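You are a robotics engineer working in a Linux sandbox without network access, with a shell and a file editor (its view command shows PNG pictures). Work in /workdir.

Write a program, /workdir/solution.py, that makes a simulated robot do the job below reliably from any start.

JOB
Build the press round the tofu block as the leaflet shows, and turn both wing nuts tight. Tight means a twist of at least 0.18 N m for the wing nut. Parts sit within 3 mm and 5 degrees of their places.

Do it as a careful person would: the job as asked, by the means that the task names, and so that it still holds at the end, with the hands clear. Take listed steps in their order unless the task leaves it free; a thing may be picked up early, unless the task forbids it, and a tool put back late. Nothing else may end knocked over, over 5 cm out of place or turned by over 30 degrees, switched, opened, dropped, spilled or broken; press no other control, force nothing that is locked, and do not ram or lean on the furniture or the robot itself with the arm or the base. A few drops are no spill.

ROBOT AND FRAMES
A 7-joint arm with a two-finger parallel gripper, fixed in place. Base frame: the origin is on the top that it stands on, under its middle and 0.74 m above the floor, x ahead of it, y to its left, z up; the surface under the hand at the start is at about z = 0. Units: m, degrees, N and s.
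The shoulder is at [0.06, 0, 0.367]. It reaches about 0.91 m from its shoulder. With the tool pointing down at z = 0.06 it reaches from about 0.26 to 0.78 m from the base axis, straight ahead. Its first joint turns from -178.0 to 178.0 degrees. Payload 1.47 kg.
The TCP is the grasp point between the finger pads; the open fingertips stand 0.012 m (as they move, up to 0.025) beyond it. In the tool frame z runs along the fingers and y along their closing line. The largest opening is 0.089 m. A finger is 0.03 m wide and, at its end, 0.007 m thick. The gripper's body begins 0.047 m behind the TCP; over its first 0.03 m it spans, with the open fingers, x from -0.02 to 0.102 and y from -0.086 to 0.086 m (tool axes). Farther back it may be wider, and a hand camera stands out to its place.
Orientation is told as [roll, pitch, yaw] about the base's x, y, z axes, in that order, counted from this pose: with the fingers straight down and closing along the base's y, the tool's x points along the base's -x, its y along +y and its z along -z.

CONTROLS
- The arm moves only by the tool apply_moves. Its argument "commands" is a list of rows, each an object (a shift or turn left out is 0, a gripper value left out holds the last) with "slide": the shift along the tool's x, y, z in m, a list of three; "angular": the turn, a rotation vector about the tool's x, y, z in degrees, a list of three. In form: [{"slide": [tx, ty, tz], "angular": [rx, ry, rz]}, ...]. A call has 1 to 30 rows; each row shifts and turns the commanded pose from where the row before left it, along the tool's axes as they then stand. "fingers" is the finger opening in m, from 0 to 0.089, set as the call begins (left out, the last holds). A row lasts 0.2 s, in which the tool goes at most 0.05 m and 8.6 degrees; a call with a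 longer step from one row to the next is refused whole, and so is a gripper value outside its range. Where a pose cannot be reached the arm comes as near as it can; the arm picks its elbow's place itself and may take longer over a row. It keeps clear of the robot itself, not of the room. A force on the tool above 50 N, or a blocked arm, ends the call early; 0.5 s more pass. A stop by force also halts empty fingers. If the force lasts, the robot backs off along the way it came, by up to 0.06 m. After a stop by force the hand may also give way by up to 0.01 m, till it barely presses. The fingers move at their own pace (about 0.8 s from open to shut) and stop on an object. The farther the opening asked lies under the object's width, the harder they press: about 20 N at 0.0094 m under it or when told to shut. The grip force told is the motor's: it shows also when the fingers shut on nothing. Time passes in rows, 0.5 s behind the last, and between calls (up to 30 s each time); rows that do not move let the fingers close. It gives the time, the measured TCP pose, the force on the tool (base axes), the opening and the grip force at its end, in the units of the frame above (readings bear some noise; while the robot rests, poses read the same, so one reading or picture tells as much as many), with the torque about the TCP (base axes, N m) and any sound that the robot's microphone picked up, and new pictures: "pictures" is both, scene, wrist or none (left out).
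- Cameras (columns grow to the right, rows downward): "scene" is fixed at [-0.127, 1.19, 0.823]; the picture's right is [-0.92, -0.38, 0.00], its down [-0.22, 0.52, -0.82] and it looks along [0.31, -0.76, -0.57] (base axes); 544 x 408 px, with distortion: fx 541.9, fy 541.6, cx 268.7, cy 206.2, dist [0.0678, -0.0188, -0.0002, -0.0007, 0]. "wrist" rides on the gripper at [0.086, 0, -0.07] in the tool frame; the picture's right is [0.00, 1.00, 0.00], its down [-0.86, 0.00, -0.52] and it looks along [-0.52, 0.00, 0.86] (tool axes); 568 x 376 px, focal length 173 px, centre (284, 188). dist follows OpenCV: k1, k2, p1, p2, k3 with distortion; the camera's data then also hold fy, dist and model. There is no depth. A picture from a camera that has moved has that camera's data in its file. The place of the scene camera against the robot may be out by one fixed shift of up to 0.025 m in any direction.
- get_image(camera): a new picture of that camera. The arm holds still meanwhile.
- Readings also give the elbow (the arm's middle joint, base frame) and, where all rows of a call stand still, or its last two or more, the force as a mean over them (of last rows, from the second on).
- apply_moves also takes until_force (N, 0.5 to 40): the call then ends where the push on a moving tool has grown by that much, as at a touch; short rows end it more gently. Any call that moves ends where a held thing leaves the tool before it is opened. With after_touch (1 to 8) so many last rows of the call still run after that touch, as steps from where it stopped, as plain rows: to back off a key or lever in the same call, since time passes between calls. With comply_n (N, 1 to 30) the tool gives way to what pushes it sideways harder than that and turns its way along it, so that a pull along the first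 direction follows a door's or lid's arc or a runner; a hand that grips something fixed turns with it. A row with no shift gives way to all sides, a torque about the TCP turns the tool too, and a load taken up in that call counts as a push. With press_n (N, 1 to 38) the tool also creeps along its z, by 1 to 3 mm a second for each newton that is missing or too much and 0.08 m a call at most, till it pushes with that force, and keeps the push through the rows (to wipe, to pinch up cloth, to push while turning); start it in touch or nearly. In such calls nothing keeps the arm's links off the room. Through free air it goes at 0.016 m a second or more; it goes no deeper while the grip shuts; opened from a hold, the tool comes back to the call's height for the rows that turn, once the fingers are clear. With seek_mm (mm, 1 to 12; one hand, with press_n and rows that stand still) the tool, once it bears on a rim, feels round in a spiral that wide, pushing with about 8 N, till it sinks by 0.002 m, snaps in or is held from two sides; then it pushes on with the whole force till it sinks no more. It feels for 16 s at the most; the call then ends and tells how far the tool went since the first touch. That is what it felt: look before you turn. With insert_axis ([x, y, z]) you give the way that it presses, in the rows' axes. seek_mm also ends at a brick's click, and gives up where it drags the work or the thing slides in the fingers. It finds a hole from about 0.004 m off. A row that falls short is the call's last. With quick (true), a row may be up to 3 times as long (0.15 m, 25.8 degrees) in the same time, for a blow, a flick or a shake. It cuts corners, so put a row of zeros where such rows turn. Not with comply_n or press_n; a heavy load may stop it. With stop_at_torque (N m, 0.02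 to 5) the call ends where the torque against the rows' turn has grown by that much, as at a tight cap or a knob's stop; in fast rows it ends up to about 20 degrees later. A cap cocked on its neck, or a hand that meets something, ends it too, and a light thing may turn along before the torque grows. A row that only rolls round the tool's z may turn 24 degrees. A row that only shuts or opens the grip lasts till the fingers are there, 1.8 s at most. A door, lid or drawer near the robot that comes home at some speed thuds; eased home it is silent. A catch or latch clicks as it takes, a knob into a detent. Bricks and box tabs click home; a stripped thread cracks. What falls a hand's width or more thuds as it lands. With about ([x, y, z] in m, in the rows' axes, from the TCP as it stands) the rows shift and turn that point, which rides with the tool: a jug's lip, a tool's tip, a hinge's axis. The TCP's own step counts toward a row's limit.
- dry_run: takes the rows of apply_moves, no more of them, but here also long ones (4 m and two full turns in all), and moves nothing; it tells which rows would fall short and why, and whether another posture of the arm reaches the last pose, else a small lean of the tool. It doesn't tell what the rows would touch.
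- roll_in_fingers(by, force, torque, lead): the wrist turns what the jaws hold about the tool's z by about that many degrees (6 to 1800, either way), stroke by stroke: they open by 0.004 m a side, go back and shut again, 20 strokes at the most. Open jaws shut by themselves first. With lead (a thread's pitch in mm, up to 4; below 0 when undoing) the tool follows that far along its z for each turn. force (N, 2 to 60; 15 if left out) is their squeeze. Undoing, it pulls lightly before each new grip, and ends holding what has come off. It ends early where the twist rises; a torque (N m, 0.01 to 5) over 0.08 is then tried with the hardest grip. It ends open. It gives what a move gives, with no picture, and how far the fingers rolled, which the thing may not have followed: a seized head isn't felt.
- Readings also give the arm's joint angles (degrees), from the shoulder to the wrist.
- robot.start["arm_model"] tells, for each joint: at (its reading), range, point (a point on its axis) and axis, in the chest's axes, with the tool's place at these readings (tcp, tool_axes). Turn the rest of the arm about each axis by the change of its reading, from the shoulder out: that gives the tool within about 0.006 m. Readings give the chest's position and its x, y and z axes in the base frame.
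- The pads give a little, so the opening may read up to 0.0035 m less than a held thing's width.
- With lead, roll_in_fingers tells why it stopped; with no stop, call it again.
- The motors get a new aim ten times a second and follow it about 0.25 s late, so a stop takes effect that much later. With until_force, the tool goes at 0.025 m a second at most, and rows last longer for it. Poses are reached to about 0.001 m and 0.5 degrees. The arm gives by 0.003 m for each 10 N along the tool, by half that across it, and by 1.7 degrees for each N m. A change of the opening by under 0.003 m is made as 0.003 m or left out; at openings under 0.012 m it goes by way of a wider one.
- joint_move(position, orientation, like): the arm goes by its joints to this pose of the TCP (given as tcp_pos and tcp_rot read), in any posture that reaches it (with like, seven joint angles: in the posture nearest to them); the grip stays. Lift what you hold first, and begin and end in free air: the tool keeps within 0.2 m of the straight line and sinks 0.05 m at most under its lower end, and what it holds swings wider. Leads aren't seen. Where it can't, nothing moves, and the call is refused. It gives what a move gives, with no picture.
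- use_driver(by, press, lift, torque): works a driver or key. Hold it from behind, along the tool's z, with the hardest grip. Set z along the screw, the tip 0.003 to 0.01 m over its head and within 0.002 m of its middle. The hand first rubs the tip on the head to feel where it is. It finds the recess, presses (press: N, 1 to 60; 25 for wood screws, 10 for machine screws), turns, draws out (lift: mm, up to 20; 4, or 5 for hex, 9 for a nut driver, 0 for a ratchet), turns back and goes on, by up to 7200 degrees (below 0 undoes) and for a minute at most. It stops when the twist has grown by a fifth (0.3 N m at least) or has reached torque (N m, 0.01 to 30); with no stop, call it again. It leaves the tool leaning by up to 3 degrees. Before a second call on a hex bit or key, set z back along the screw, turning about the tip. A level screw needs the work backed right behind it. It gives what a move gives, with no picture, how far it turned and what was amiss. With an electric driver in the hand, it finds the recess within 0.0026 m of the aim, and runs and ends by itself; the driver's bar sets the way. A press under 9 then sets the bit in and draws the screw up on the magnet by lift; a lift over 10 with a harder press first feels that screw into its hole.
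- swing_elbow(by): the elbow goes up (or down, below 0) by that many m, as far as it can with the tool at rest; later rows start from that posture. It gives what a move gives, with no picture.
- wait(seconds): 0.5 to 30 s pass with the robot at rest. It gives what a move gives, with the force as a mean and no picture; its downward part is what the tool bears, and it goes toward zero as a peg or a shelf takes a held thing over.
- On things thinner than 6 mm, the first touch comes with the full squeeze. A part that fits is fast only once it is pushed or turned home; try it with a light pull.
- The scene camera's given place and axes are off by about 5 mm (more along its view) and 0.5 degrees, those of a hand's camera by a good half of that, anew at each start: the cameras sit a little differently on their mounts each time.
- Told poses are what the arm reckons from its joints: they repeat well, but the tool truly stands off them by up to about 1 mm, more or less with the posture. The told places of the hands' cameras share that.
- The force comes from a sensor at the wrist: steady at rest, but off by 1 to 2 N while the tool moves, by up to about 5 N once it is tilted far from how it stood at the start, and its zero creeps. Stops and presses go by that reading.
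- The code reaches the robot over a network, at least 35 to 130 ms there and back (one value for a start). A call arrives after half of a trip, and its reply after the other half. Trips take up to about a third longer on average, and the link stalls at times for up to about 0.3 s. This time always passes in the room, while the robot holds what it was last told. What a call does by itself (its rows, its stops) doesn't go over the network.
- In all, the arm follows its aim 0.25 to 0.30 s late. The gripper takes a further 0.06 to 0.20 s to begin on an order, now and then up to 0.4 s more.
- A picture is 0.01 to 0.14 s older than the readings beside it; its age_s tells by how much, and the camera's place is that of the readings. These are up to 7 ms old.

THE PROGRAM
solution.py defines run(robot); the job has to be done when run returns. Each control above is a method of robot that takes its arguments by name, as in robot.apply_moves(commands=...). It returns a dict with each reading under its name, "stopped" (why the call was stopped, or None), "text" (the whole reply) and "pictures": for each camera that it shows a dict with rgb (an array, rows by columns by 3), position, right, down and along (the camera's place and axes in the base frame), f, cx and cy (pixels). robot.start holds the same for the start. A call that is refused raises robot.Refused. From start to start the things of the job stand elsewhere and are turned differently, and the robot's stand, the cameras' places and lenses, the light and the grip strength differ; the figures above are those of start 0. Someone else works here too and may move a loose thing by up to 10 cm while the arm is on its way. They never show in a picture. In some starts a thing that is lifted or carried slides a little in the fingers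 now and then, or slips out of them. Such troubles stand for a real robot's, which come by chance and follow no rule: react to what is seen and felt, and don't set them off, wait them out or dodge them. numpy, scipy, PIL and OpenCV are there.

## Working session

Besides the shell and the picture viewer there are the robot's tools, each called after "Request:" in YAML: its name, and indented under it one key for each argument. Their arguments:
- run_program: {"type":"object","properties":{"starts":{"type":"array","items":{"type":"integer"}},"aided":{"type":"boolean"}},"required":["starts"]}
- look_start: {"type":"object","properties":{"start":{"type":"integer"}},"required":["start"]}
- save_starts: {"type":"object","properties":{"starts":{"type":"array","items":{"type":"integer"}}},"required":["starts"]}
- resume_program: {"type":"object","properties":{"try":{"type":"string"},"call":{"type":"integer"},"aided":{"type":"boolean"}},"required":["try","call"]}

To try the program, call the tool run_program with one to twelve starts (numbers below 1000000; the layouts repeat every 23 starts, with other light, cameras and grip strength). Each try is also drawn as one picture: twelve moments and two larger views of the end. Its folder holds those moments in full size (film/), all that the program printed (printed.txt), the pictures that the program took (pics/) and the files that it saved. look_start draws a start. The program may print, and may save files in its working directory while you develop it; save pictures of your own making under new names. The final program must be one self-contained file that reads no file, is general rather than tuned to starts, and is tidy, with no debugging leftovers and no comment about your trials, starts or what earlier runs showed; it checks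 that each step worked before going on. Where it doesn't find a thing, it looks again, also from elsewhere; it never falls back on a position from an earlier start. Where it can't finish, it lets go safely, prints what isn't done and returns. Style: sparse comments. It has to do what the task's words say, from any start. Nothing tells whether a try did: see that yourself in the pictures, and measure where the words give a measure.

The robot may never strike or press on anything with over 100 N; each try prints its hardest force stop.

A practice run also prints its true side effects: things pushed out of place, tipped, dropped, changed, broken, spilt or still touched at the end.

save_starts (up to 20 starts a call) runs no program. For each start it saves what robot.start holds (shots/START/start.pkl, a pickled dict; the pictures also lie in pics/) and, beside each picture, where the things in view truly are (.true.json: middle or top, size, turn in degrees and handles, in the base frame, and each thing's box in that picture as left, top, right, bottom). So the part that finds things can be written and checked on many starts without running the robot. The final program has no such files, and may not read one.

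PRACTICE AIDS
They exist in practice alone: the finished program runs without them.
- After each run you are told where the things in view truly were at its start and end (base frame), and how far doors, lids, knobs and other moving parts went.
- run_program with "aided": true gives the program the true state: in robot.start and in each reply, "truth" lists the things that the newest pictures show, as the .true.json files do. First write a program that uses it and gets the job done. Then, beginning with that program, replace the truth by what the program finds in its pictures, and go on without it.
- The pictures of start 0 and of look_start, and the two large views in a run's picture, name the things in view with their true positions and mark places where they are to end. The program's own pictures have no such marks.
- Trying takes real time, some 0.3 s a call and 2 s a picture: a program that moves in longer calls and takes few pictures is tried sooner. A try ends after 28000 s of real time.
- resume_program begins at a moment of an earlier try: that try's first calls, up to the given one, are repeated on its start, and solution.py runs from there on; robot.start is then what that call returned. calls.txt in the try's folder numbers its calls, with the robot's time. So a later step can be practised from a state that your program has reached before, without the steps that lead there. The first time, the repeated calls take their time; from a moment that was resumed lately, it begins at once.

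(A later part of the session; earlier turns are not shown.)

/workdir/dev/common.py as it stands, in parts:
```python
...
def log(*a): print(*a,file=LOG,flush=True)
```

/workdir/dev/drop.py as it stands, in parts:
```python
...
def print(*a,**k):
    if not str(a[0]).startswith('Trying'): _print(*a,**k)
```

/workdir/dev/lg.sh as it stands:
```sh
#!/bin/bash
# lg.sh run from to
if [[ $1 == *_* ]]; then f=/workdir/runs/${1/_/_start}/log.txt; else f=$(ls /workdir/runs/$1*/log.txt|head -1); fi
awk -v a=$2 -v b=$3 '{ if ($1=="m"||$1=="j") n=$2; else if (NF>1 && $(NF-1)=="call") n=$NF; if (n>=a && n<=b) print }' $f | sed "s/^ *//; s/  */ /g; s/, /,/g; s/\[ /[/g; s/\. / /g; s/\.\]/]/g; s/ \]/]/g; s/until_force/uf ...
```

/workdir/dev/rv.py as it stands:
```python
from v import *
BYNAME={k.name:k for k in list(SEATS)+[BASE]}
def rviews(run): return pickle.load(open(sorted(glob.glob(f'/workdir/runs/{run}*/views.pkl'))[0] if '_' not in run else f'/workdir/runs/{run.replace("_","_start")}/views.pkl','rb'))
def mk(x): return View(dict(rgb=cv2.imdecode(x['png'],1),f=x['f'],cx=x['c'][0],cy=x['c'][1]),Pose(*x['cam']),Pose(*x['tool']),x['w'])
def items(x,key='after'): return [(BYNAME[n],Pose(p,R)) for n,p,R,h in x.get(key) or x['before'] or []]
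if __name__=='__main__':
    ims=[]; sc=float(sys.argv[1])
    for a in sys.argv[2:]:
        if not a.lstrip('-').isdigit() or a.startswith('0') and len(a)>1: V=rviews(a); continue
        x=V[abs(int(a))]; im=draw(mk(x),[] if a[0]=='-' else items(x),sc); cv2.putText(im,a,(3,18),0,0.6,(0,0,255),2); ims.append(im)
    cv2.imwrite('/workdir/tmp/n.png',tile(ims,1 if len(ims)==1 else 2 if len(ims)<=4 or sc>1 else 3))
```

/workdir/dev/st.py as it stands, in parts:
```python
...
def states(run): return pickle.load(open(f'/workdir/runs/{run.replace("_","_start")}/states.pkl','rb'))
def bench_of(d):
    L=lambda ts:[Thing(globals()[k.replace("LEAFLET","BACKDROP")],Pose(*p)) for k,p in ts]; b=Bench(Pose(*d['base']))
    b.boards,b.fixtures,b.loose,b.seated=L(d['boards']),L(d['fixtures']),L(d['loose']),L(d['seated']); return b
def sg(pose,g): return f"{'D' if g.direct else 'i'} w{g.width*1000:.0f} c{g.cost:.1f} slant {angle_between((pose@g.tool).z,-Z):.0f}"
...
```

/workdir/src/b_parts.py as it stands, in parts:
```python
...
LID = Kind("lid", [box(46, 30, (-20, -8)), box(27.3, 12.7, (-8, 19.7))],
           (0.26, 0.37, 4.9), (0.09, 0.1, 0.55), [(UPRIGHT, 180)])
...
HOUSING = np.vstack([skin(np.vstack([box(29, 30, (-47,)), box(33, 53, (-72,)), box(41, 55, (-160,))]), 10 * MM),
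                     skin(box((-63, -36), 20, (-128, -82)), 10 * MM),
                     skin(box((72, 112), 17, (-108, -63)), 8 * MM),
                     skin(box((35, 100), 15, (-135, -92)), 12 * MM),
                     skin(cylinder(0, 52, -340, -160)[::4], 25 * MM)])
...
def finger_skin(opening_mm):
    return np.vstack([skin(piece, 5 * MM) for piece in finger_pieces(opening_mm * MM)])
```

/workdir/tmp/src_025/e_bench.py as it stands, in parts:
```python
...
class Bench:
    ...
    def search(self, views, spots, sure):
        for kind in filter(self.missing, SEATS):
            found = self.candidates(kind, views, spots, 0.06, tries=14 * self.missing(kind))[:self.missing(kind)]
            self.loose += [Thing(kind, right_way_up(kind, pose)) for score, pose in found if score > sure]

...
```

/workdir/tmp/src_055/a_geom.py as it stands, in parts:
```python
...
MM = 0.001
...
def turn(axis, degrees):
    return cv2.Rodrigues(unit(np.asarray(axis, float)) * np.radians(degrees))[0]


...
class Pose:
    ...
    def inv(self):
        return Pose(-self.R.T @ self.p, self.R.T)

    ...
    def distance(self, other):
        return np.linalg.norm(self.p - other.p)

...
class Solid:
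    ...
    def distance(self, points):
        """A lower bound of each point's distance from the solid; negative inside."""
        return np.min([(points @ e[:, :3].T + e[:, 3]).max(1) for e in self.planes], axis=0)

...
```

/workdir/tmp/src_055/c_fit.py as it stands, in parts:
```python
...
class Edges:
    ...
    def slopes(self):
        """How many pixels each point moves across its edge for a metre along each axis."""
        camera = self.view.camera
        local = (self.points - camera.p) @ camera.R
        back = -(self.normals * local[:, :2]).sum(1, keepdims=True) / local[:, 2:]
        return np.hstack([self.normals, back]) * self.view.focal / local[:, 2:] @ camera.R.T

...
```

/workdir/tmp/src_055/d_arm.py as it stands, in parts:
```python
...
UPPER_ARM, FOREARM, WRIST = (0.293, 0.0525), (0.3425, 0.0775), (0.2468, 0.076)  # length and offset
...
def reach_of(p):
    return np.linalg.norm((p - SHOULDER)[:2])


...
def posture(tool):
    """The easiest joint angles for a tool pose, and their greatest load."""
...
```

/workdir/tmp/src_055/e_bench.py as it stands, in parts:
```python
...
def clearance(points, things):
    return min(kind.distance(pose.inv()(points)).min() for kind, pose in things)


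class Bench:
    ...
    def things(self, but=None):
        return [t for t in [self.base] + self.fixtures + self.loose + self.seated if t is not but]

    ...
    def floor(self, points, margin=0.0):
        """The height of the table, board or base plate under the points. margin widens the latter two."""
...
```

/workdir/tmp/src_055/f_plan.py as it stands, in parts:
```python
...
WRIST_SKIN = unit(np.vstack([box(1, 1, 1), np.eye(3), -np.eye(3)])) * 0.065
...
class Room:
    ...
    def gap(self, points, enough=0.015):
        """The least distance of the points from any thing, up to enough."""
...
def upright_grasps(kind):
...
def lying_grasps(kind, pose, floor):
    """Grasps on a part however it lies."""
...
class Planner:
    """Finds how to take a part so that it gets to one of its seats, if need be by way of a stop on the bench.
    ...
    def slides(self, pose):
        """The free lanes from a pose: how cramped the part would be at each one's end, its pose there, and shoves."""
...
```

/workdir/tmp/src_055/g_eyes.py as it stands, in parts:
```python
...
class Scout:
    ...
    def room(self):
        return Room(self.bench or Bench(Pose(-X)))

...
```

Request:
run_program:
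  starts: [15,18,19,21,26,33]
  aided: true

```text
start 15: the program ran to its end; ended at 1380 s after 644 calls; force stops 0; side effects: none; picture: runs/055_start15/film.png
truly, at the start (base frame, m): tofu press base middle [0.34, -0.319, 0.07], turned 179.0 degrees; tofu block middle [0.113, -0.218, 0.028], turned 179.0 degrees; long mould side middle [0.67, -0.198, 0.041], turned -180.0 degrees; short mould side middle [0.67, -0.348, 0.037], turned -180.0 degrees; black collar middle [0.152, -0.389, 0.016], turned -175.0 degrees; long mould side middle [0.67, -0.273, 0.041], turned -180.0 degrees; short mould side middle [0.67, -0.423, 0.037], turned -180.0 degrees; black collar middle [-0.062, -0.456, 0.016], turned -151.0 degrees; press lid middle [-0.091, -0.237, 0.03], turned -163.0 degrees; press bar middle [0.042, -0.487, 0.017], turned 69.0 degrees; wing nut middle [0.073, -0.316, 0.019], turned -93.0 degrees; wing nut middle [-0.039, -0.386, 0.019], turned -115.0 degrees; tofu press leaflet middle [0.381, -0.595, 0.133], turned -179.0 degrees; teal board middle [0.037, -0.312, 0.005], turned 179.0 degrees
truly, at the end (base frame, m): tofu press base middle [0.339, -0.319, 0.07], turned 179.0 degrees; long mould side middle [0.34, -0.283, 0.051], turned 179.0 degrees; short mould side middle [0.391, -0.32, 0.055], turned 89.0 degrees; black collar middle [0.242, -0.317, 0.126], turned 140.0 degrees; long mould side middle [0.339, -0.355, 0.051], turned 179.0 degrees; short mould side middle [0.288, -0.318, 0.055], turned -91.0 degrees; black collar middle [0.438, -0.322, 0.126], turned 44.0 degrees; press lid middle [0.34, -0.319, 0.084], turned -1.0 degrees; press bar middle [0.339, -0.319, 0.112], turned -1.0 degrees; wing nut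 middle [0.241, -0.317, 0.143], turned 6.0 degrees; wing nut middle [0.437, -0.321, 0.143], turned -173.0 degrees; teal board middle [0.037, -0.312, 0.005], turned 179.0 degrees; tofu press leaflet middle [0.381, -0.595, 0.133], turned -179.0 degrees
DONE
cpu 262 pics 122 clock 1380.2

start 18: the program ran to its end; ended at 1454 s after 727 calls; force stops 0; side effects: none; picture: runs/055_start18/film.png
truly, at the start (base frame, m): tofu press base middle [0.342, 0.279, 0.07], turned -88.0 degrees; tofu block middle [0.212, 0.05, 0.028], turned -92.0 degrees; long mould side middle [0.191, 0.582, 0.041], turned -91.0 degrees; short mould side middle [0.341, 0.58, 0.037], turned -91.0 degrees; black collar middle [0.283, 0.123, 0.016], turned -60.0 degrees; long mould side middle [0.266, 0.581, 0.041], turned -91.0 degrees; short mould side middle [0.416, 0.579, 0.037], turned -91.0 degrees; black collar middle [0.272, -0.007, 0.016], turned -92.0 degrees; press lid middle [0.233, -0.118, 0.03], turned 0.0 degrees; press bar middle [0.405, -0.117, 0.018], turned 64.0 degrees; wing nut middle [0.314, -0.068, 0.021], turned -92.0 degrees; wing nut middle [0.31, 0.027, 0.019], turned 84.0 degrees; tofu press leaflet middle [0.598, 0.228, 0.133], turned -89.0 degrees; teal board middle [0.305, -0.028, 0.005], turned -92.0 degrees
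truly, at the end (base frame, m): tofu press base middle [0.343, 0.279, 0.07], turned -88.0 degrees; long mould side middle [0.307, 0.277, 0.051], turned -88.0 degrees; short mould side middle [0.341, 0.331, 0.055], turned -177.0 degrees; black collar middle [0.339, 0.377, 0.126], turned -155.0 degrees; long mould side middle [0.379, 0.28, 0.051], turned -88.0 degrees; short mould side middle [0.345, 0.227, 0.055], turned 3.0 degrees; black collar middle [0.347, 0.181, 0.126], turned 159.0 degrees; press lid middle [0.344, 0.279, 0.084], turned -88.0 degrees; press bar middle [0.343, 0.279, 0.112], turned 92.0 degrees; wing nut middle [0.347, 0.181, 0.143], turned 40.0 degrees; wing nut middle [0.339, 0.377, 0.143], turned -69.0 degrees; tofu press leaflet middle [0.598, 0.228, 0.133], turned -89.0 degrees; teal board middle [0.304, -0.028, 0.005], turned -91.0 degrees
DONE
cpu 218 pics 129 clock 1454.1

start 19: the program ran to its end; ended at 1383 s after 706 calls; force stops 0; side effects: none; picture: runs/055_start19/film.png
truly, at the start (base frame, m): tofu press base middle [0.456, 0.058, 0.07], turned -148.0 degrees; tofu block middle [0.273, -0.065, 0.028], turned 39.0 degrees; long mould side middle [0.614, 0.334, 0.041], turned -135.0 degrees; short mould side middle [0.72, 0.228, 0.037], turned -135.0 degrees; black collar middle [0.39, -0.113, 0.016], turned -118.0 degrees; long mould side middle [0.667, 0.281, 0.041], turned -135.0 degrees; short mould side middle [0.773, 0.174, 0.037], turned -135.0 degrees; black collar middle [0.321, -0.171, 0.016], turned -42.0 degrees; press lid middle [0.095, -0.228, 0.03], turned 28.0 degrees; press bar middle [0.316, -0.253, 0.018], turned -136.0 degrees; wing nut middle [0.281, -0.207, 0.019],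 turned -172.0 degrees; wing nut middle [0.203, -0.349, 0.019], turned -86.0 degrees; green board middle [0.709, 0.266, 0.011], turned -135.0 degrees
truly, at the end (base frame, m): tofu press base middle [0.453, 0.056, 0.07], turned -151.0 degrees; long mould side middle [0.436, 0.088, 0.051], turned -151.0 degrees; short mould side middle [0.498, 0.082, 0.055], turned 119.0 degrees; black collar middle [0.539, 0.104, 0.126], turned -16.0 degrees; long mould side middle [0.471, 0.025, 0.051], turned -151.0 degrees; short mould side middle [0.408, 0.031, 0.055], turned 119.0 degrees; black collar middle [0.368, 0.009, 0.126], turned 80.0 degrees; press lid middle [0.453, 0.056, 0.084], turned 29.0 degrees; press bar middle [0.453, 0.056, 0.112], turned 29.0 degrees; wing nut middle [0.538, 0.104, 0.143], turned -131.0 degrees; wing nut middle [0.367, 0.009, 0.143], turned -144.0 degrees; teal board middle [0.247, -0.181, 0.005], turned -136.0 degrees; tofu press leaflet middle [0.684, -0.147, 0.133], turned -135.0 degrees
DONE
cpu 202 pics 126 clock 1382.6

start 21: the program ran to its end; ended at 1740 s after 801 calls; force stops 0; side effects: none; picture: runs/055_start21/film.png
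truly, at the start (base frame, m): tofu press base middle [0.322, 0.245, 0.07], turned -6.0 degrees; tofu block middle [0.237, -0.266, 0.024], turned -172.0 degrees; long mould side middle [0.198, 0.52, 0.041], turned -90.0 degrees; short mould side middle [0.348, 0.52, 0.037], turned -90.0 degrees; black collar middle [0.255, 0.013, 0.016], turned 48.0 degrees; long mould side middle [0.273, 0.52, 0.041], turned -90.0 degrees; short mould side middle [0.423, 0.52, 0.037], turned -90.0 degrees; black collar middle [0.411, -0.258, 0.006], turned -150.0 degrees; press lid middle [0.254, -0.111, 0.03], turned -95.0 degrees; press bar middle [0.419, -0.061, 0.018], turned 93.0 degrees; wing nut middle [0.338, -0.09, 0.019], turned 165.0 degrees; wing nut middle [0.333, -0.252, 0.009], turned 116.0 degrees; green board middle [0.313, 0.54, 0.011], turned -90.0 degrees
truly, at the end (base frame, m): tofu press base middle [0.322, 0.243, 0.07], turned -6.0 degrees; long mould side middle [0.319, 0.207, 0.051], turned 175.0 degrees; short mould side middle [0.374, 0.238, 0.055], turned -96.0 degrees; black collar middle [0.419, 0.234, 0.126], turned -156.0 degrees; long mould side middle [0.326, 0.279, 0.051], turned 175.0 degrees; short mould side middle [0.271, 0.248, 0.055], turned 84.0 degrees; black collar middle [0.225, 0.253, 0.126], turned 146.0 degrees; press lid middle [0.322, 0.243, 0.084], turned -5.0 degrees; press bar middle [0.321, 0.243, 0.112], turned -5.0 degrees; wing nut middle [0.42, 0.234, 0.143], turned 81.0 degrees; wing nut middle [0.225, 0.253, 0.143], turned 132.0 degrees; green board middle [0.313, 0.54, 0.011], turned -90.0 degrees; tofu press leaflet middle [0.597, 0.166, 0.133], turned -89.0 degrees; teal board middle [0.308, -0.082, 0.005],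 turned -89.0 degrees
DONE
cpu 384 pics 148 clock 1739.5

start 26: the program ran to its end; ended at 2662 s after 1084 calls; force stops 0; side effects: none; picture: runs/055_start26/film.png
truly, at the start (base frame, m): tofu press base middle [0.294, 0.321, 0.07], turned -93.0 degrees; tofu block middle [0.241, 0.132, 0.028], turned -156.0 degrees; long mould side middle [0.192, 0.624, 0.041], turned -92.0 degrees; short mould side middle [0.342, 0.62, 0.037], turned -92.0 degrees; black collar middle [0.342, 0.113, 0.016], turned -54.0 degrees; long mould side middle [0.267, 0.622, 0.041], turned -92.0 degrees; short mould side middle [0.417, 0.617, 0.037], turned -92.0 degrees; black collar middle [0.291, -0.034, 0.016], turned -22.0 degrees; press lid middle [0.223, -0.02, 0.03], turned -92.0 degrees; press bar middle [0.484, -0.022, 0.016], turned 105.0 degrees; wing nut middle [0.38, -0.045, 0.019], turned -45.0 degrees; wing nut middle [0.342, -0.16, 0.009], turned -170.0 degrees; tofu press leaflet middle [0.588, 0.33, 0.133], turned -90.0 degrees; teal board middle [0.313, 0.02, 0.005], turned -90.0 degrees
truly, at the end (base frame, m): tofu press base middle [0.294, 0.321, 0.07], turned -93.0 degrees; long mould side middle [0.258, 0.323, 0.051], turned -93.0 degrees; short mould side middle [0.296, 0.373, 0.055], turned -3.0 degrees; black collar middle [0.299, 0.419, 0.126], turned -37.0 degrees; long mould side middle [0.33, 0.32, 0.051], turned -93.0 degrees; short mould side middle [0.291, 0.269, 0.055], turned -2.0 degrees; black collar middle [0.289, 0.223, 0.126], turned -40.0 degrees; press lid middle [0.293, 0.322, 0.084], turned -93.0 degrees; press bar middle [0.294, 0.322, 0.112], turned -93.0 degrees; wing nut middle [0.289, 0.223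, 0.143], turned 65.0 degrees; wing nut middle [0.299, 0.419, 0.143], turned 94.0 degrees; teal board middle [0.313, 0.02, 0.005], turned -90.0 degrees; tofu press leaflet middle [0.591, 0.332, 0.133], turned -89.0 degrees
DONE
cpu 823 pics 236 clock 2661.6

start 33: the program ran to its end; ended at 1783 s after 822 calls; force stops 0; side effects: none; picture: runs/055_start33/film.png
truly, at the start (base frame, m): tofu press base middle [0.337, 0.166, 0.07], turned -172.0 degrees; tofu block middle [0.236, -0.048, 0.028], turned 123.0 degrees; long mould side middle [0.198, 0.52, 0.041], turned -90.0 degrees; short mould side middle [0.348, 0.52, 0.037], turned -90.0 degrees; black collar middle [0.319, 0.02, 0.016], turned 110.0 degrees; long mould side middle [0.273, 0.52, 0.041], turned -90.0 degrees; short mould side middle [0.423, 0.52, 0.037], turned -90.0 degrees; black collar middle [0.492, -0.077, 0.006], turned -91.0 degrees; press lid middle [0.215, -0.252, 0.03], turned -16.0 degrees; press bar middle [0.384, -0.172, 0.018], turned 78.0 degrees; wing nut middle [0.27, -0.183, 0.019], turned -150.0 degrees; wing nut middle [0.453, -0.198, 0.019], turned 6.0 degrees; tofu press leaflet middle [0.596, 0.216, 0.133], turned -92.0 degrees; teal board middle [0.299, -0.125, 0.005], turned -94.0 degrees
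truly, at the end (base frame, m): tofu press base middle [0.338, 0.166, 0.07], turned -172.0 degrees; long mould side middle [0.343, 0.13, 0.051], turned -172.0 degrees; short mould side middle [0.39, 0.173, 0.055], turned -82.0 degrees; black collar middle [0.241, 0.153, 0.126], turned -41.0 degrees; long mould side middle [0.333, 0.201, 0.051], turned -172.0 degrees; short mould side middle [0.287, 0.158, 0.055], turned 97.0 degrees; black collar middle [0.435, 0.179, 0.126], turned -86.0 degrees; press lid middle [0.338, 0.165, 0.084], turned -172.0 degrees; press bar middle [0.339, 0.165, 0.112], turned -172.0 degrees; wing nut middle [0.435, 0.18, 0.143], turned 151.0 degrees; wing nut middle [0.241, 0.152, 0.143], turned 88.0 degrees; teal board middle [0.299, -0.125, 0.005], turned -94.0 degrees; tofu press leaflet middle [0.596, 0.216, 0.133], turned -92.0 degrees; green board middle [0.313, 0.54, 0.011], turned -90.0 degrees
DONE
cpu 379 pics 161 clock 1783.1
```

```bash
cd /workdir; python3 dev/rep.py 055; cat dev/rep.py; grep -h "DROPPED" runs/055_start26/log.txt
```

```text
055_15 |to38+|lo76+|lo100+|sh124+|sh151+|li178(DROP 193) !attempt@193 +|ba231(snd 247)(DROP 248) !travel@248 +|co281+|co309 !approach@309 (DROP 331) !attempt@331 +|wi364 !inspect_grip@377 (DROP 398) !attempt@398 +|wi515 !inspect_grip@527 +
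055_18 |to38+|lo70+|lo96+|sh120+|sh147+|li174(snd 193)(DROP 194) !travel@194 +|ba223(snd 240)(DROP 241) !travel@241 s+|co270(DROP 289) !travel@289 +|co335 !inspect_grip@352 +|wi394(snd 410)(DROP 411) !travel@411 p+|wi554pp+
055_19 |to38+|lo66S+|lo94+|sh120+|sh147+|li174(DROP 189) !attempt@189 +|ba225(DROP 242) !attempt@242  !recognise@253 +|co284+|co308(snd 323)(DROP 324) !travel@324 ps+|wi376(DROP 393) !attempt@393 p+|wi536 !inspect_grip@548 p+
055_21 |to39 !recognise@44 +|lo81s+|lo104S+|sh129+|sh154+|li179(DROP 194) !attempt@194  !reach_for@212 +|ba247(DROP 265) !travel@265  !recognise@275 +|co323(snd 341)(DROP 342) !travel@342  !reach_for@356 +|co400+|wi442p(left 463)+|wi577>p(snd 611)(DROP 612) !travel@612 pp+
055_26 |to38+|lo68+|lo94+|sh118(left 131) !travel@131 ss+|sh164+|li191(snd 208)(DROP 209) !travel@209  !approach@217  !approach@272  !approach@281  !approach@307  !approach@321 > !approach@351  !approach@365  !approach@374  !approach@383  !approach@396 > !approach@425  !approach@436  !approach@448  !approach@458  !approach@472  !approach@482  !approach@492 +|ba544(snd 561)(DROP 562) !travel@562 +|co593+|co619(DROP 636) !attempt@636 s+|wi669p(snd 685)(left 685) !travel@685 p(snd 728)(DROP 729) !travel@729 p(snd 763)(left 763) !travel@763 p+|wi902>p(left 935) !travel@935 p+
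055_33 |to39(left 52)(left 56) !travel@56 p(left 78)+|lo92+|lo120+|sh146(snd 160)(left 160) !travel@160 Ss+|sh190s+|li213(DROP 229) !travel@229 +|ba258(snd 275)(DROP 276) !travel@276 +|co310(DROP 329) !attempt@329 +|co361+|wi387 !inspect_grip@401 p+|wi551>p(snd 586)(DROP 587) !travel@587 (left 621) !inspect_grip@621  !approach@635  !reach_for@650 pp(left 695) !travel@695 +
"compact report on runs"
import sys,glob,re
for f in sorted(sum([glob.glob(f'/workdir/runs/{r}_*/log.txt') for r in sys.argv[1:]],[]),key=lambda f:(f[14:17],int(re.search(r'start(\d+)',f)[1]))):
    L=open(f).read().split('\n'); out=[]; n='0'; last=''
    for l in L:
        w=l.split()
        if not w: continue
        if w[0] in 'mj' and len(w)>2: n=w[1]
        if l.startswith('> mount_part'): out.append('|'+l[13:15]+n)
        if 'seek_mm' in l: out.append('s' if 'sank' in l else 'S')
        if '> put_down' in l: out.append('p')
        if 'DROPPED' in l: out.append(f'(DROP {n})')
        if '> push' in l: out.append('>')
        if 'heard' in l or 'thud' in l: out.append(f'(snd {n})')
        if '= confirm' in l: out.append('+')
        if 'left the tool' in l and 'fingers' not in l and w[0] in 'mj': out.append(f'(left {n})')
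        if w[0]=='!' and l.split('(',1)[1]+n!=last: last=l.split('(',1)[1]+n; out.append(f' !{w[1]}@{n} ')
    print(f[14:-8].replace('start',''),''.join(out))
  (DROPPED) lid call 209
  (DROPPED) bar call 562
  (DROPPED) collar call 636
  (DROPPED) wing nut call 729
```

```bash
cd /workdir; dev/lg.sh 055_26 205 520 170 | grep "lead\|! approach\|> attempt\|= recognise\|push\|sweep" | awk '/lead/{if(c++<1)print;next}{c=0;print}' | sed 's/rpy //; s/Lost("the lid//' | cut -c1-125 | head -48; dev/lg.sh 055_26 490 512 170 | grep "> attempt\|= recognise\|push\|inspect"
```

```text
= lead 0.62 lid [482.3 92.5 35.3] [8.7 -3.1 118.1] TRUE d [-4.7 -1.5 1.3] yaw -62.0 tilt 29 v54
> attempt lid [482.3 92.5 35.3] [8.7 -3.1 118.1] call 215
= recognise 0.7314 lid [487.2 94.5 34.6] [21.7 -4.2 117.9] TRUE d [0.2 0.5 0.6] yaw -62.0 tilt 29 v55
! approach  cant be gripped where it lies")
= lead 0.66 lid [486.7 95.1 35.1] [30.2 -5 117.9] TRUE d [-0.3 1.1 1.1] yaw -62.0 tilt 29 v57
> sweep -70 call 242
= lead 0.69 lid [487 95.4 34.4] [21.3 -4 118] TRUE d [0 1.4 0.4] yaw -62.0 tilt 29 v76
> attempt lid [478.9 91.3 52.6] [-5.7 -3.9 118.1] call 270
= recognise 0.7528 lid [487.5 95 34.2] [21.4 -4.4 117.8] TRUE d [0.5 1 0.2] yaw -62.0 tilt 29 v77
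! approach  cant be gripped where it lies")
= lead 0.69 lid [487 95.4 34.4] [21.3 -4 118] TRUE d [0 1.4 0.4] yaw -62.0 tilt 29 v79
> attempt lid [471.3 87.1 32.1] [-2.7 4.4 -62.1] call 279
= recognise 0.7554 lid [487.1 94.7 34.3] [-28.5 4 -62] TRUE d [0.1 0.7 0.3] yaw -62.0 tilt 29 v80
! approach  cant be gripped where it lies")
= lead 0.66 lid [486.6 95.2 35.2] [29.8 -5.2 118] TRUE d [-0.4 1.2 1.2] yaw -62.0 tilt 29 v82
> attempt lid [374.5 959.2 20] [-0 -0 90.1] call 308
! approach  cant be gripped where it lies")
= lead 0.70 lid [487.3 95.3 33.9] [21.4 -5.8 118.7] TRUE d [0.3 1.3 -0.1] yaw -62.0 tilt 29 v92
> attempt lid [472.9 84.2 50.4] [56.1 -5.3 -67.3] call 313
= recognise 0.79 lid [486.3 94.1 34.5] [-29.1 3.3 -62.2] TRUE d [-0.7 0.1 0.5] yaw -62.0 tilt 29 v93
= recognise 0.7025 lid [486.9 95.3 33.5] [-28.6 3.4 -62.1] TRUE d [-0.1 1.3 -0.5] yaw -62.0 tilt 29 v94
! approach  cant be gripped where it lies")
= lead 0.70 lid [487.3 95.3 33.9] [21.4 -5.8 118.7] TRUE d [0.3 1.3 -0.1] yaw -62.0 tilt 29 v96
> attempt lid [490.7 75.9 34.5] [7.4 -11.9 117.1] call 328
= recognise 0.7755 lid [486.8 94.4 34.9] [28.9 -3.7 117.7] TRUE d [-0.2 0.4 0.9] yaw -62.0 tilt 29 v97
= recognise 0.7766 lid [486.8 94.8 34.5] [29 -4.1 118] TRUE d [-0.2 0.8 0.5] yaw -62.0 tilt 29 v98
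= recognise 0.7742 lid [486.8 94.6 34.7] [28.9 -4 117.9] TRUE d [-0.2 0.6 0.7] yaw -62.0 tilt 29 v99
> push lid [486.8 94.6 34.7] [28.9 -4 117.9]  call 338
= lead 0.66 lid [484.2 91.5 35.1] [-5.9 6.1 -59.7] TRUE d [-4.8 -2.5 1.1] yaw -59.0 tilt 27 v101
> attempt lid [473.9 86.5 30] [-0 0 -59.2] call 349
= recognise 0.6983 lid [490.5 94.4 32.7] [-20.9 4.3 -59.5] TRUE d [1.5 0.4 -1.3] yaw -59.0 tilt 27 v102
! approach  cant be gripped where it lies")
= lead 0.65 lid [484.4 91.9 31.3] [11.5 -5.3 120.5] TRUE d [-4.6 -2.1 -2.7] yaw -59.0 tilt 27 v104
> attempt lid [479.6 89.1 63.9] [92.1 2.6 119.4] call 359
= recognise 0.6987 lid [488 94.9 35.7] [28.4 -5.6 120.6] TRUE d [-1 0.9 1.7] yaw -59.0 tilt 27 v105
= recognise 0.6487 lid [488.9 93.2 34.2] [23.4 -5.4 121.2] TRUE d [-0.1 -0.8 0.2] yaw -59.0 tilt 27 v106
! approach  cant be gripped where it lies")
= lead 0.65 lid [484.4 91.9 31.3] [11.5 -5.3 120.5] TRUE d [-4.6 -2.1 -2.7] yaw -59.0 tilt 27 v108
> attempt lid [477.9 88.3 58.4] [97.3 15.2 122.7] call 372
= recognise 0.5972 lid [488.2 93.6 34.2] [24.3 -5.6 121.5] TRUE d [-0.8 -0.4 0.2] yaw -59.0 tilt 27 v109
! approach  cant be gripped where it lies")
= lead 0.65 lid [484.4 91.9 31.3] [11.5 -5.3 120.5] TRUE d [-4.6 -2.1 -2.7] yaw -59.0 tilt 27 v111
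> attempt lid [477.7 88.1 55.1] [97.3 14.5 122.4] call 381
= recognise 0.6598 lid [488 93.8 34.3] [26.5 -5 121] TRUE d [-1 -0.2 0.3] yaw -59.0 tilt 27 v112
! approach  cant be gripped where it lies")
= lead 0.65 lid [484.4 91.9 31.3] [11.5 -5.3 120.5] TRUE d [-4.6 -2.1 -2.7] yaw -59.0 tilt 27 v114
> attempt lid [477.9 88.4 60.8] [98.7 -37.5 115.6] call 390
= recognise 0.6923 lid [487.8 94.2 34.3] [28.7 -4.1 119.7] TRUE d [-1.2 0.2 0.3] yaw -59.0 tilt 27 v115
> attempt lid [476.9 83 20] rpy [-0 -0 -56.6] call 490
= recognise 0.7076 lid [492.1 92.4 33.3] rpy [-26.9 3.5 -56.6] TRUE d [0.1 0.4 0.3] yaw -57.0 tilt 27 v144
> attempt lid [479.3 85.4 43.9] rpy [27.6 -0.6 -56.5] call 500
= recognise 0.5489 lid [484.8 89.2 32.2] rpy [-0.3 2.5 -57] TRUE d [-7.2 -2.8 -0.8] yaw -57.0 tilt 27 v147
= recognise 0.5157 lid [485.4 89.2 33.6] rpy [-2 1.9 -56.6] TRUE d [-6.6 -2.8 0.6] yaw -57.0 tilt 27 v148
= recognise 0.5442 lid [487.6 91 33] rpy [-14.3 2 -56.5] TRUE d [-4.4 -1 0] yaw -57.0 tilt 27 v149
```

```bash
cd /workdir/dev; cat > t54.py <<'E'
from st import *
import collections
S=states('055_26'); b=bench_of(S[(215,'approach')]); th=[t for t in b.loose if t.kind is LID][0]
th.pose=Pose(np.array([487,94.4,34.4])*MM,Rotation.from_euler('xyz',[28.9,-4,117.9],degrees=True).as_matrix())
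P=Planner(b,th); C=collections.Counter()
for name,G in(('up',upright_grasps(LID)),('ly',list(lying_grasps(LID,th.pose,b.floor)))):
  for g in G:
    tool=th.pose@g.tool; j,strain=posture(tool)
    if strain>=1: C[name,'ik']+=1; continue
    if reach_of(tool.p-0.33*tool.z)>max(0.52,reach_of(tool.p)+0.13): C[name,'out']+=1; continue
    pts=tool(np.vstack([finger_skin(round(o/MM)) for o in(g.width,g.opening)]+[HOUSING,WRIST_SKIN-WRIST[0]*Z-WRIST[1]*turn(Z,-j[6])[:,0]]))
    L=P.room.slopes[0]; dl=L.kind.distance(L.pose.inv()(pts)); sl=P.room.slopes; P.room.slopes=[]; gb=P.room.gap(pts); P.room.slopes=sl
    true=clearance(pts,[t for t in b.things(th) if t is not L]); fl=(pts[:,2]-b.floor(pts,MM)).min()
    if name=='up' or (true>0 and dl.min()>0): print(name,sg(th.pose,g),f'leaf {dl.min()*1000:.0f} m{(dl-pts[:,2]/5).min()*1000:.0f} blocks {gb*1000:.1f} true {true*1000:.1f} floor {fl*1000:.1f}') if C[name,'p']<14 else 0; C[name,'p']+=1
print(C,len(list(P.slides(th.pose))))
E
python3 t54.py; python3 rv.py 1.3 055_26 54 55
```

```text
up D w26 c1.4 slant 38 leaf -29 m-42 blocks 14.1 true 14.1 floor 19.5
up D w26 c2.1 slant 38 leaf -28 m-41 blocks 15.0 true 18.2 floor 23.4
up D w26 c1.4 slant 38 leaf -29 m-42 blocks 14.1 true 14.1 floor 19.5
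up D w26 c2.1 slant 38 leaf -28 m-41 blocks 15.0 true 18.2 floor 23.4
up D w56 c0.9 slant 14 leaf -11 m-34 blocks 15.0 true 23.8 floor 28.1
up D w56 c1.9 slant 4 leaf 13 m-13 blocks 15.0 true 25.4 floor 25.3
up D w56 c1.5 slant 14 leaf -9 m-34 blocks 15.0 true 23.8 floor 33.0
up D w56 c2.6 slant 4 leaf 15 m-12 blocks 15.0 true 25.1 floor 30.3
up D w56 c0.9 slant 14 leaf -51 m-68 blocks 15.0 true 23.8 floor 27.7
up D w56 c1.9 slant 4 leaf -29 m-53 blocks 15.0 true 24.8 floor 25.3
up D w56 c1.5 slant 14 leaf -49 m-68 blocks 15.0 true 23.8 floor 32.7
up D w56 c2.6 slant 4 leaf -28 m-52 blocks 15.0 true 24.6 floor 30.3
Counter({('ly', 'out'): 102, ('up', 'out'): 28, ('up', 'p'): 12}) 1
```

View /workdir/tmp/n.png

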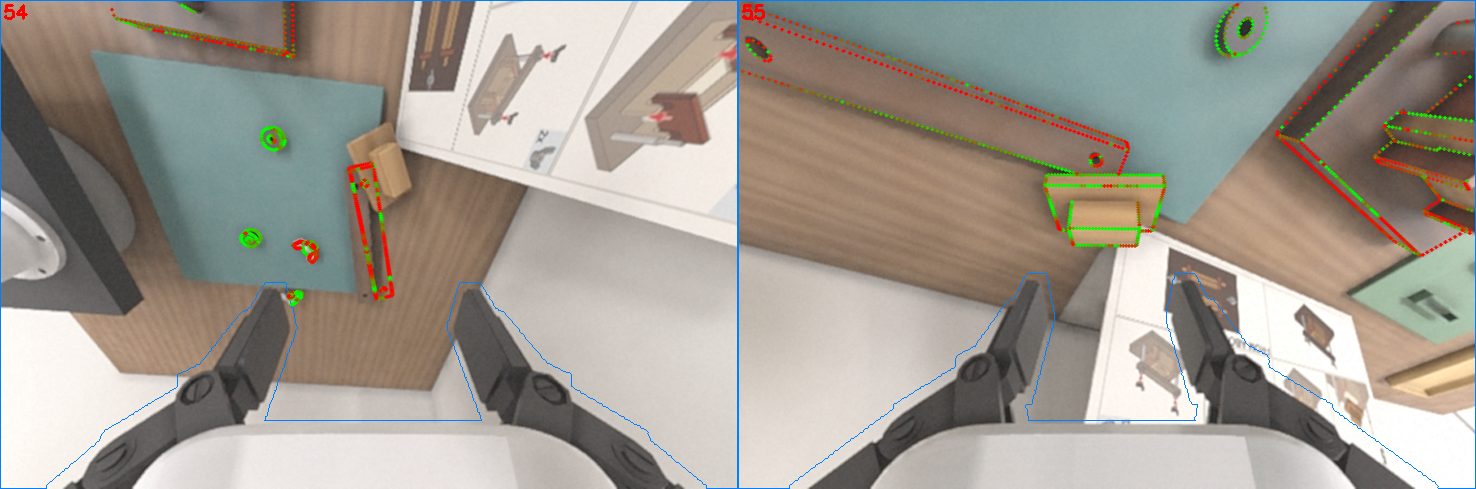

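```bash
cd /workdir; for a in "15 369 384" "15 520 534" "19 541 555" "33 393 408" "33 614 628" "18 344 358"; do set -- $a; echo "== $1"; dev/lg.sh 055_$1 $2 $3 175 | grep "^m \|= rec\|lead" | grep -v "^m .* {} \|0.089" | awk '/lead/{if(c++<1)print;next}{print}' | sed 's/ T \[.*\]//; s/rpy //'; done
```

```text
== 15
m 370 10 [-0.8 0.3 47] {uf: 6} [-40.1 -381.8 64.2] [0.2,0.2,-22.8] w 50.8 g 0.1 F [0.1,0.3,-0.8] 
= recognise 0.5556 wing nut [-36.6 -383 19] [94.1 -16.7 -114.4] TRUE d [1.4 1 0] yaw -115.0 tilt 90 v96
m 372 2 [0 0.1 6] {fingers: 0.0511} [-40.2 -381.6 57.9] [0.0,0.0,-23.1] w 50.8 g 0.1 F [-0.1,0.0,0.0] 
m 373 12 [0 0 22.7] {uf: 4} [-40.5 -381.8 35] [0.0,0.0,-23.1] w 50.8 g 0.0 F [-0.3,-0.1,-0.3] 
m 374 10 [0 0 7] {uf: 3} [-40.4 -381.8 32.6] [0.0,0.0,-23.1] w 50.8 g 0.0 F [-0.2,-0.2,0.1] stopped in row 6 F
m 376 1 [0 0 0] {fingers: 0.0271} [-40.8 -382.7 34.8] [-0.1,0.0,-23.1] w 26.9 g 0.1 F [-0.3,-1.2,2.4] 
m 377 5 [0 0 -16] {uf: 15} [-39.9 -381.1 49.2] [0.0,0.0,-23.1] w 26.9 g 0.1 F [-0.4,-1.2,-0.1] 
m 379 1 [0 0 0] {fingers: 0.0511} [-40 -381.3 49.1] [0.0,0.0,-23.1] w 50.8 g 0.0 F [-0.1,-1.0,-0.2] 
= lead 0.66 wing nut [-19.8 -392.9 21] [-2 -1.1 122.8] TRUE d [0.2 0.1 -0] yaw -55.0 tilt 0 v99
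== 15
m 520 10 [-0.1 -0.2 47.1] {uf: 6} [71 -313.1 64.4] [0.1,0.0,0.5] w 50.4 g 0.0 F [-0.2,0.0,-0.2] 
= recognise 0.5801 wing nut [74.5 -312.6 19] [95.2 -17.3 -92.5] TRUE d [1.5 0.4 -0] yaw -93.0 tilt 90 v112
m 522 2 [0.2 0.1 6] {fingers: 0.051} [70.8 -312.9 58.5] [0.0,0.0,-0.9] w 50.4 g 0.0 F [-0.1,0.0,-0.4] 
m 523 12 [0 0 23.1] {uf: 4} [70.6 -312.6 35.5] [0.1,0.0,-0.8] w 50.4 g 0.0 F [0.0,0.0,-0.5] 
m 524 10 [0 0 7] {uf: 3} [70.7 -312.4 32.8] [0.1,0.0,-0.8] w 50.4 g 0.1 F [-0.1,0.2,0.1] stopped in row 6 F
m 526 1 [0 0 0] {fingers: 0.027} [70.8 -313.3 34.8] [0.0,0.0,-0.8] w 26.2 g 0.1 F [-0.2,-0.5,2.8] 
m 527 5 [0 0 -16] {uf: 15} [70.5 -312 49.7] [0.1,0.0,-0.8] w 26.2 g 0.0 F [-0.1,-0.1,-0.7] 
m 529 1 [0 0 0] {fingers: 0.051} [70.6 -312.1 49.6] [0.1,0.0,-0.8] w 50.4 g 0.1 F [0.1,-0.3,-0.7] 
= lead 0.70 wing nut [99.4 -310.7 21] [6.8 -0.6 -12.5] TRUE d [0.4 0.3 -0] yaw -7.0 tilt 0 v115
== 19
m 541 10 [-0.3 0.6 48.2] {uf: 6} [199.8 -351.3 63] [0.0,-0.1,3.6] w 49.9 g 0.0 F [0.3,0.6,-0.1] 
= recognise 0.6554 wing nut [203.6 -351.6 19] [92.1 19.9 -85.3] TRUE d [0.6 0.4 1] yaw -86.0 tilt 90 v109
m 543 2 [0 -0.4 6] {fingers: 0.0505} [199.8 -352 57.1] [-0.1,-0.1,4.0] w 49.6 g 0.1 F [0.1,0.5,0.0] 
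m 544 11 [0 0 21.9] {uf: 4} [199.9 -351.5 35] [-0.1,-0.1,4.0] w 49.6 g 0.0 F [0.1,0.6,-0.1] 
m 545 10 [0 0 7] {uf: 3} [200.4 -352.1 32.8] [0.0,-0.1,4.1] w 49.6 g 0.1 F [0.2,0.4,0.3] stopped in row 6 F
m 547 1 [0 0 0] {fingers: 0.0265} [200 -351.6 35.1] [0.0,0.0,3.9] w 21.6 g 0.7 F [0.1,0.6,2.0] stopped in row 1: the held thing left the tool; the command
m 548 5 [0 0 -16] {uf: 15} [199.9 -351.4 51.1] [0.0,0.0,4.0] w 26.4 g 0.1 F [0.1,0.3,-0.2] 
m 550 1 [0 0 0] {fingers: 0.0505} [199.9 -351.4 51] [0.0,0.0,4.0] w 50.4 g 0.0 F [0.1,0.5,-0.2] 
= lead 0.76 wing nut [160.2 -374 8.9] [89 16.1 -68.9] TRUE d [0.2 1 -0.1] yaw 111.0 tilt 90 v112
== 33
m 394 10 [-1 -2.3 47.7] {uf: 6} [451.5 -213.5 62.6] [0.3,-0.1,97.4] w 52.0 g 0.2 F [-0.8,0.4,0.8] 
= recognise 0.7164 wing nut [450 -197.5 19.1] [91.9 -19.1 5.1] TRUE d [-0 0.5 0.1] yaw 6.0 tilt 90 v97
m 396 2 [-0.2 0.1 6] {fingers: 0.0507} [451.7 -214.1 57] [0.3,-0.1,95.6] w 52.0 g 0.1 F [-0.4,0.2,0.4] 
m 397 11 [0 0 21.8] {uf: 4} [451.5 -213.9 34.6] [0.3,-0.2,95.7] w 52.0 g 0.2 F [-0.5,0.2,0.6] 
m 398 10 [0 0 7] {uf: 3} [451.1 -213.7 32.7] [0.6,0.0,95.6] w 49.6 g 0.7 F [-1.9,0.2,2.1] stopped in row 8 F
m 400 1 [0 0 0] {fingers: 0.0267} [452.1 -214.3 34.9] [0.0,0.3,95.7] w 26.9 g 1.2 F [-1.5,-0.6,4.7] 
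m 401 5 [0 0 -16] {uf: 15} [451.7 -213.3 49.3] [0.0,0.2,95.6] w 26.4 g 0.1 F [-0.5,0.4,0.5] 
m 403 1 [0 0 0] {fingers: 0.0507} [451.7 -213.4 49.2] [-0.1,0.2,95.6] w 50.4 g 0.0 F [-0.6,0.4,0.3] 
= lead 0.82 wing nut [472.9 -153.3 9] [88.7 -18.2 148.4] TRUE d [-0.1 -0.3 -0] yaw 148.0 tilt 90 v100
== 33
m 614 10 [-4.2 1.1 47.7] {uf: 6} [257.5 -31.2 66.4] [-0.3,-0.1,-99.5] w 52.0 g 0.1 F [-0.9,0.8,0.3] 
= recognise 0.6982 wing nut [259.5 -19 18.4] [125.4 -0.6 -11.4] TRUE d [0.5 0 0.4] yaw 169.0 tilt 125 v135
m 616 2 [0 -0.6 6] {fingers: 0.052} [256.9 -31.2 60.5] [-0.3,-0.1,-100.7] w 52.0 g 0.1 F [-1.0,0.4,0.2] 
m 617 13 [0 0 25.7] {uf: 4} [257.5 -30.5 34.6] [-0.1,0.1,-100.7] w 52.0 g 0.1 F [-0.6,0.4,0.1] 
m 618 10 [0 0 7] {uf: 3} [256.8 -31.2 32.6] [-0.1,0.1,-100.8] w 52.0 g 0.4 F [-1.2,0.0,2.6] stopped in row 5 F
m 620 1 [0 0 0] {fingers: 0.028} [256.8 -31.2 34.1] [0.0,0.1,-100.8] w 41.9 g 28.1 F [-1.6,1.4,6.4] 
m 621 5 [0 0 -16] {uf: 15} [256.8 -31.3 49.7] [-0.1,0.1,-100.8] w 28.0 g 0.1 F [-0.7,0.4,0.3] stopped in row 5: the held thing left the tool; the commande
m 623 1 [0 0 0] {fingers: 0.052} [256.8 -31.4 49.6] [-0.1,0.1,-100.8] w 52.0 g 0.0 F [-0.7,0.4,0.3] 
== 18
m 345 10 [-0.1 0.1 48] {uf: 6} [481.9 472.9 49.3] [-0.1,0.0,-57.4] w 35.7 g 0.0 F [0.0,-0.7,0.2] 
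= recognise 0.8878 collar [486.1 465.5 6] [0 0 122.4] TRUE d [0.1 -0.5 0] yaw -129.0 tilt 0 v86
m 347 2 [-0.3 0 6] {fingers: 0.034} [481.6 472.5 43] [-0.2,0.0,-57.4] w 35.7 g 0.1 F [0.1,-0.7,0.1] 
m 348 4 [0 0 6.5] {uf: 4} [481.7 472.5 36.8] [-0.2,0.0,-57.4] w 35.7 g 0.2 F [0.1,-0.6,0.2] 
m 349 10 [0 0 7] {uf: 3} [481.8 472.7 35.1] [-0.3,0.0,-57.4] w 32.7 g 0.2 F [-0.6,-1.1,1.3] stopped in row 6 F
m 351 1 [0 0 0] {fingers: 0.01} [482.6 473.5 37.2] [-0.1,0.0,-57.4] w 9.5 g 0.0 F [0.1,-0.3,3.8] 
m 352 5 [0 0 -16] {uf: 15} [481.6 472.4 50.3] [-0.2,0.0,-57.4] w 9.9 g 0.1 F [-0.1,-0.6,0.0] 
m 354 1 [0 0 0] {fingers: 0.034} [481.7 472.5 50.2] [-0.2,0.0,-57.4] w 33.8 g 0.0 F [-0.1,-0.7,0.0] 
```

```bash
cd /workdir/dev; cat > t55.py <<'E'
import glob,re,sys,numpy as np
from scipy.spatial.transform import Rotation as Ro
num=lambda s:np.array(re.findall(r'-?\d+\.?\d*',s),float)
for f in sorted(glob.glob('../runs/*/log.txt')):
    if f[8:11]<sys.argv[1]: continue
    L=open(f).read().split('\n'); out=[]
    G=max([float(x) for x in re.findall(r' g ([\d.]+) ',' '.join(L))],default=0)
    for i,l in enumerate(L):
        if '> take wing nut' not in l: continue
        a=re.findall(r'\[[^\]]*\]',l); p,rpy=num(a[0]),num(a[1]); R=Ro.from_euler('xyz',rpy,degrees=True).as_matrix()
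        if R[2,2]>0.5: continue
        rec=[x for x in L[:i] if '= recognise' in x][-1]; d=num(re.search(r'TRUE d (\[[^\]]*\])',rec)[1]) if 'TRUE' in rec else np.zeros(3)
        prev=[x for x in L[:i] if x.split()[:1]==['m']][-1]; b=re.findall(r'\[[^\]]*\]',prev); t=num(b[1]); yaw=np.radians(num(b[2])[2]); y=np.array([-np.sin(yaw),np.cos(yaw),0])
        w=[float(re.search(r' w ([\d.]+)',x)[1]) for x in L[i+1:i+3]]
        low=-np.sign(R[2,0])*np.sign(R[:,0]@y)
        out.append(f"{'ok ' if w[1]>36 else 'BAD'} w{w[0]:.0f} t{np.degrees(np.arccos(R[2,2])):.0f} r{abs(np.degrees(np.arcsin(R[2,0]))):.0f} off{(p-d-t)@y*low:+.1f} sh{(t-p+d)[:2]@R[:2,2]:.0f}")
    if out: print(f[8:-8].replace('start',''),f'g{G:.0f}',' | '.join(out))
E
python3 t55.py 025
```

```text
025_3 g29 ok  w53 t92 r18 off+1.0 sh8 | ok  w40 t89 r4 off+0.0 sh6
025_7 g29 ok  w52 t92 r18 off+0.2 sh8 | ok  w40 t91 r19 off-0.3 sh-19
030_1 g29 ok  w50 t92 r19 off+0.4 sh4 | ok  w51 t92 r17 off-0.4 sh3 | BAD w24 t91 r22 off+7.6 sh8
030_2 g29 ok  w50 t91 r19 off-3.2 sh7 | ok  w51 t94 r8 off-2.4 sh12 | ok  w52 t90 r4 off+0.5 sh19 | ok  w45 t91 r20 off+6.0 sh10
030_4 g26 ok  w46 t90 r14 off+4.9 sh8 | ok  w45 t91 r18 off+4.4 sh8 | ok  w51 t125 r1 off-0.8 sh9 | BAD w34 t125 r1 off-0.1 sh10 | BAD w24 t89 r19 off+3.3 sh6
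034_13 g29 ok  w41 t91 r18 off-0.6 sh4 | BAD w27 t89 r19 off+0.4 sh10 | ok  w41 t90 r18 off+0.3 sh8
034_17 g29 ok  w41 t91 r18 off+0.6 sh4 | ok  w41 t91 r18 off+0.4 sh4
034_20 g29 ok  w41 t90 r16 off+0.2 sh7 | ok  w41 t91 r18 off+0.1 sh8
034_22 g26 ok  w41 t92 r19 off+0.1 sh7 | ok  w41 t92 r17 off-0.4 sh11 | ok  w41 t92 r17 off+0.3 sh5 | ok  w41 t92 r18 off-0.8 sh8
038_0 g21 ok  w41 t92 r19 off+0.8 sh7 | ok  w42 t92 r1 off-0.3 sh3 | ok  w41 t91 r18 off+1.0 sh6 | BAD w27 t91 r18 off+0.0 sh3 | ok  w42 t128 r0 off-0.7 sh8 | ok  w41 t91 r16 off-0.6 sh4
038_12 g24 ok  w41 t91 r19 off+0.3 sh2 | BAD w27 t91 r19 off+0.2 sh4
038_16 g22 ok  w41 t91 r17 off+0.7 sh11 | ok  w41 t92 r17 off+1.2 sh3 | ok  w42 t126 r2 off+0.9 sh9 | ok  w41 t92 r17 off+0.4 sh3
038_8 g29 ok  w41 t93 r18 off+0.4 sh8 | ok  w41 t92 r16 off-0.7 sh5 | ok  w41 t92 r16 off-0.5 sh4
050_7 g29 ok  w41 t92 r18 off-0.1 sh7 | ok  w41 t91 r18 off-0.2 sh4 | BAD w22 t92 r18 off-3.4 sh-2 | BAD w34 t92 r18 off-2.8 sh-3 | ok  w41 t92 r19 off-0.4 sh13
051_11 g29 ok  w41 t91 r18 off+0.2 sh11 | ok  w42 t93 r1 off-0.9 sh24 | BAD w13 t86 r27 off+8.1 sh9
052_10 g28 ok  w41 t93 r18 off+0.1 sh3 | ok  w41 t93 r17 off+0.4 sh3 | ok  w41 t91 r18 off-0.1 sh3
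052_14 g26 ok  w41 t91 r17 off+0.7 sh7 | BAD w27 t91 r17 off-0.2 sh8
052_3 g29 ok  w41 t91 r18 off+0.5 sh4 | ok  w42 t90 r3 off+0.7 sh3
052_5 g27 ok  w41 t91 r17 off+1.1 sh3
052_6 g22 ok  w41 t92 r16 off-0.4 sh2 | ok  w41 t93 r16 off-0.3 sh4
054_10 g28 BAD w41 t93 r0 off+0.1 sh7
055_15 g29 BAD w27 t94 r17 off-1.2 sh3 | BAD w26 t95 r17 off-0.4 sh2
055_18 g28 ok  w41 t91 r19 off-0.3 sh12 | BAD w12 t122 r2 off-3.7 sh2 | ok  w41 t92 r18 off-0.4 sh7
055_19 g29 ok  w41 t91 r18 off+0.7 sh4 | ok  w41 t92 r19 off+0.4 sh3 | BAD w22 t92 r20 off+0.6 sh4 | ok  w41 t91 r16 off+0.2 sh3
055_21 g23 ok  w41 t92 r19 off-0.2 sh7 | ok  w41 t90 r18 off+0.6 sh3 | ok  w42 t127 r4 off+0.4 sh9 | ok  w41 t92 r18 off-0.7 sh3
055_26 g29 ok  w41 t91 r18 off+0.1 sh3 | ok  w41 t92 r16 off+1.2 sh6 | ok  w42 t93 r1 off+1.1 sh5 | ok  w41 t90 r16 off-0.7 sh7 | ok  w41 t91 r17 off+0.9 sh3
055_33 g29 BAD w27 t92 r19 off-0.2 sh16 | ok  w41 t90 r20 off+0.5 sh4 | ok  w41 t91 r18 off-0.6 sh7 | BAD w42 t125 r1 off+0.2 sh10 | ok  w42 t125 r1 off+0.4 sh13 | ok  w41 t92 r18 off-0.9 sh3
```

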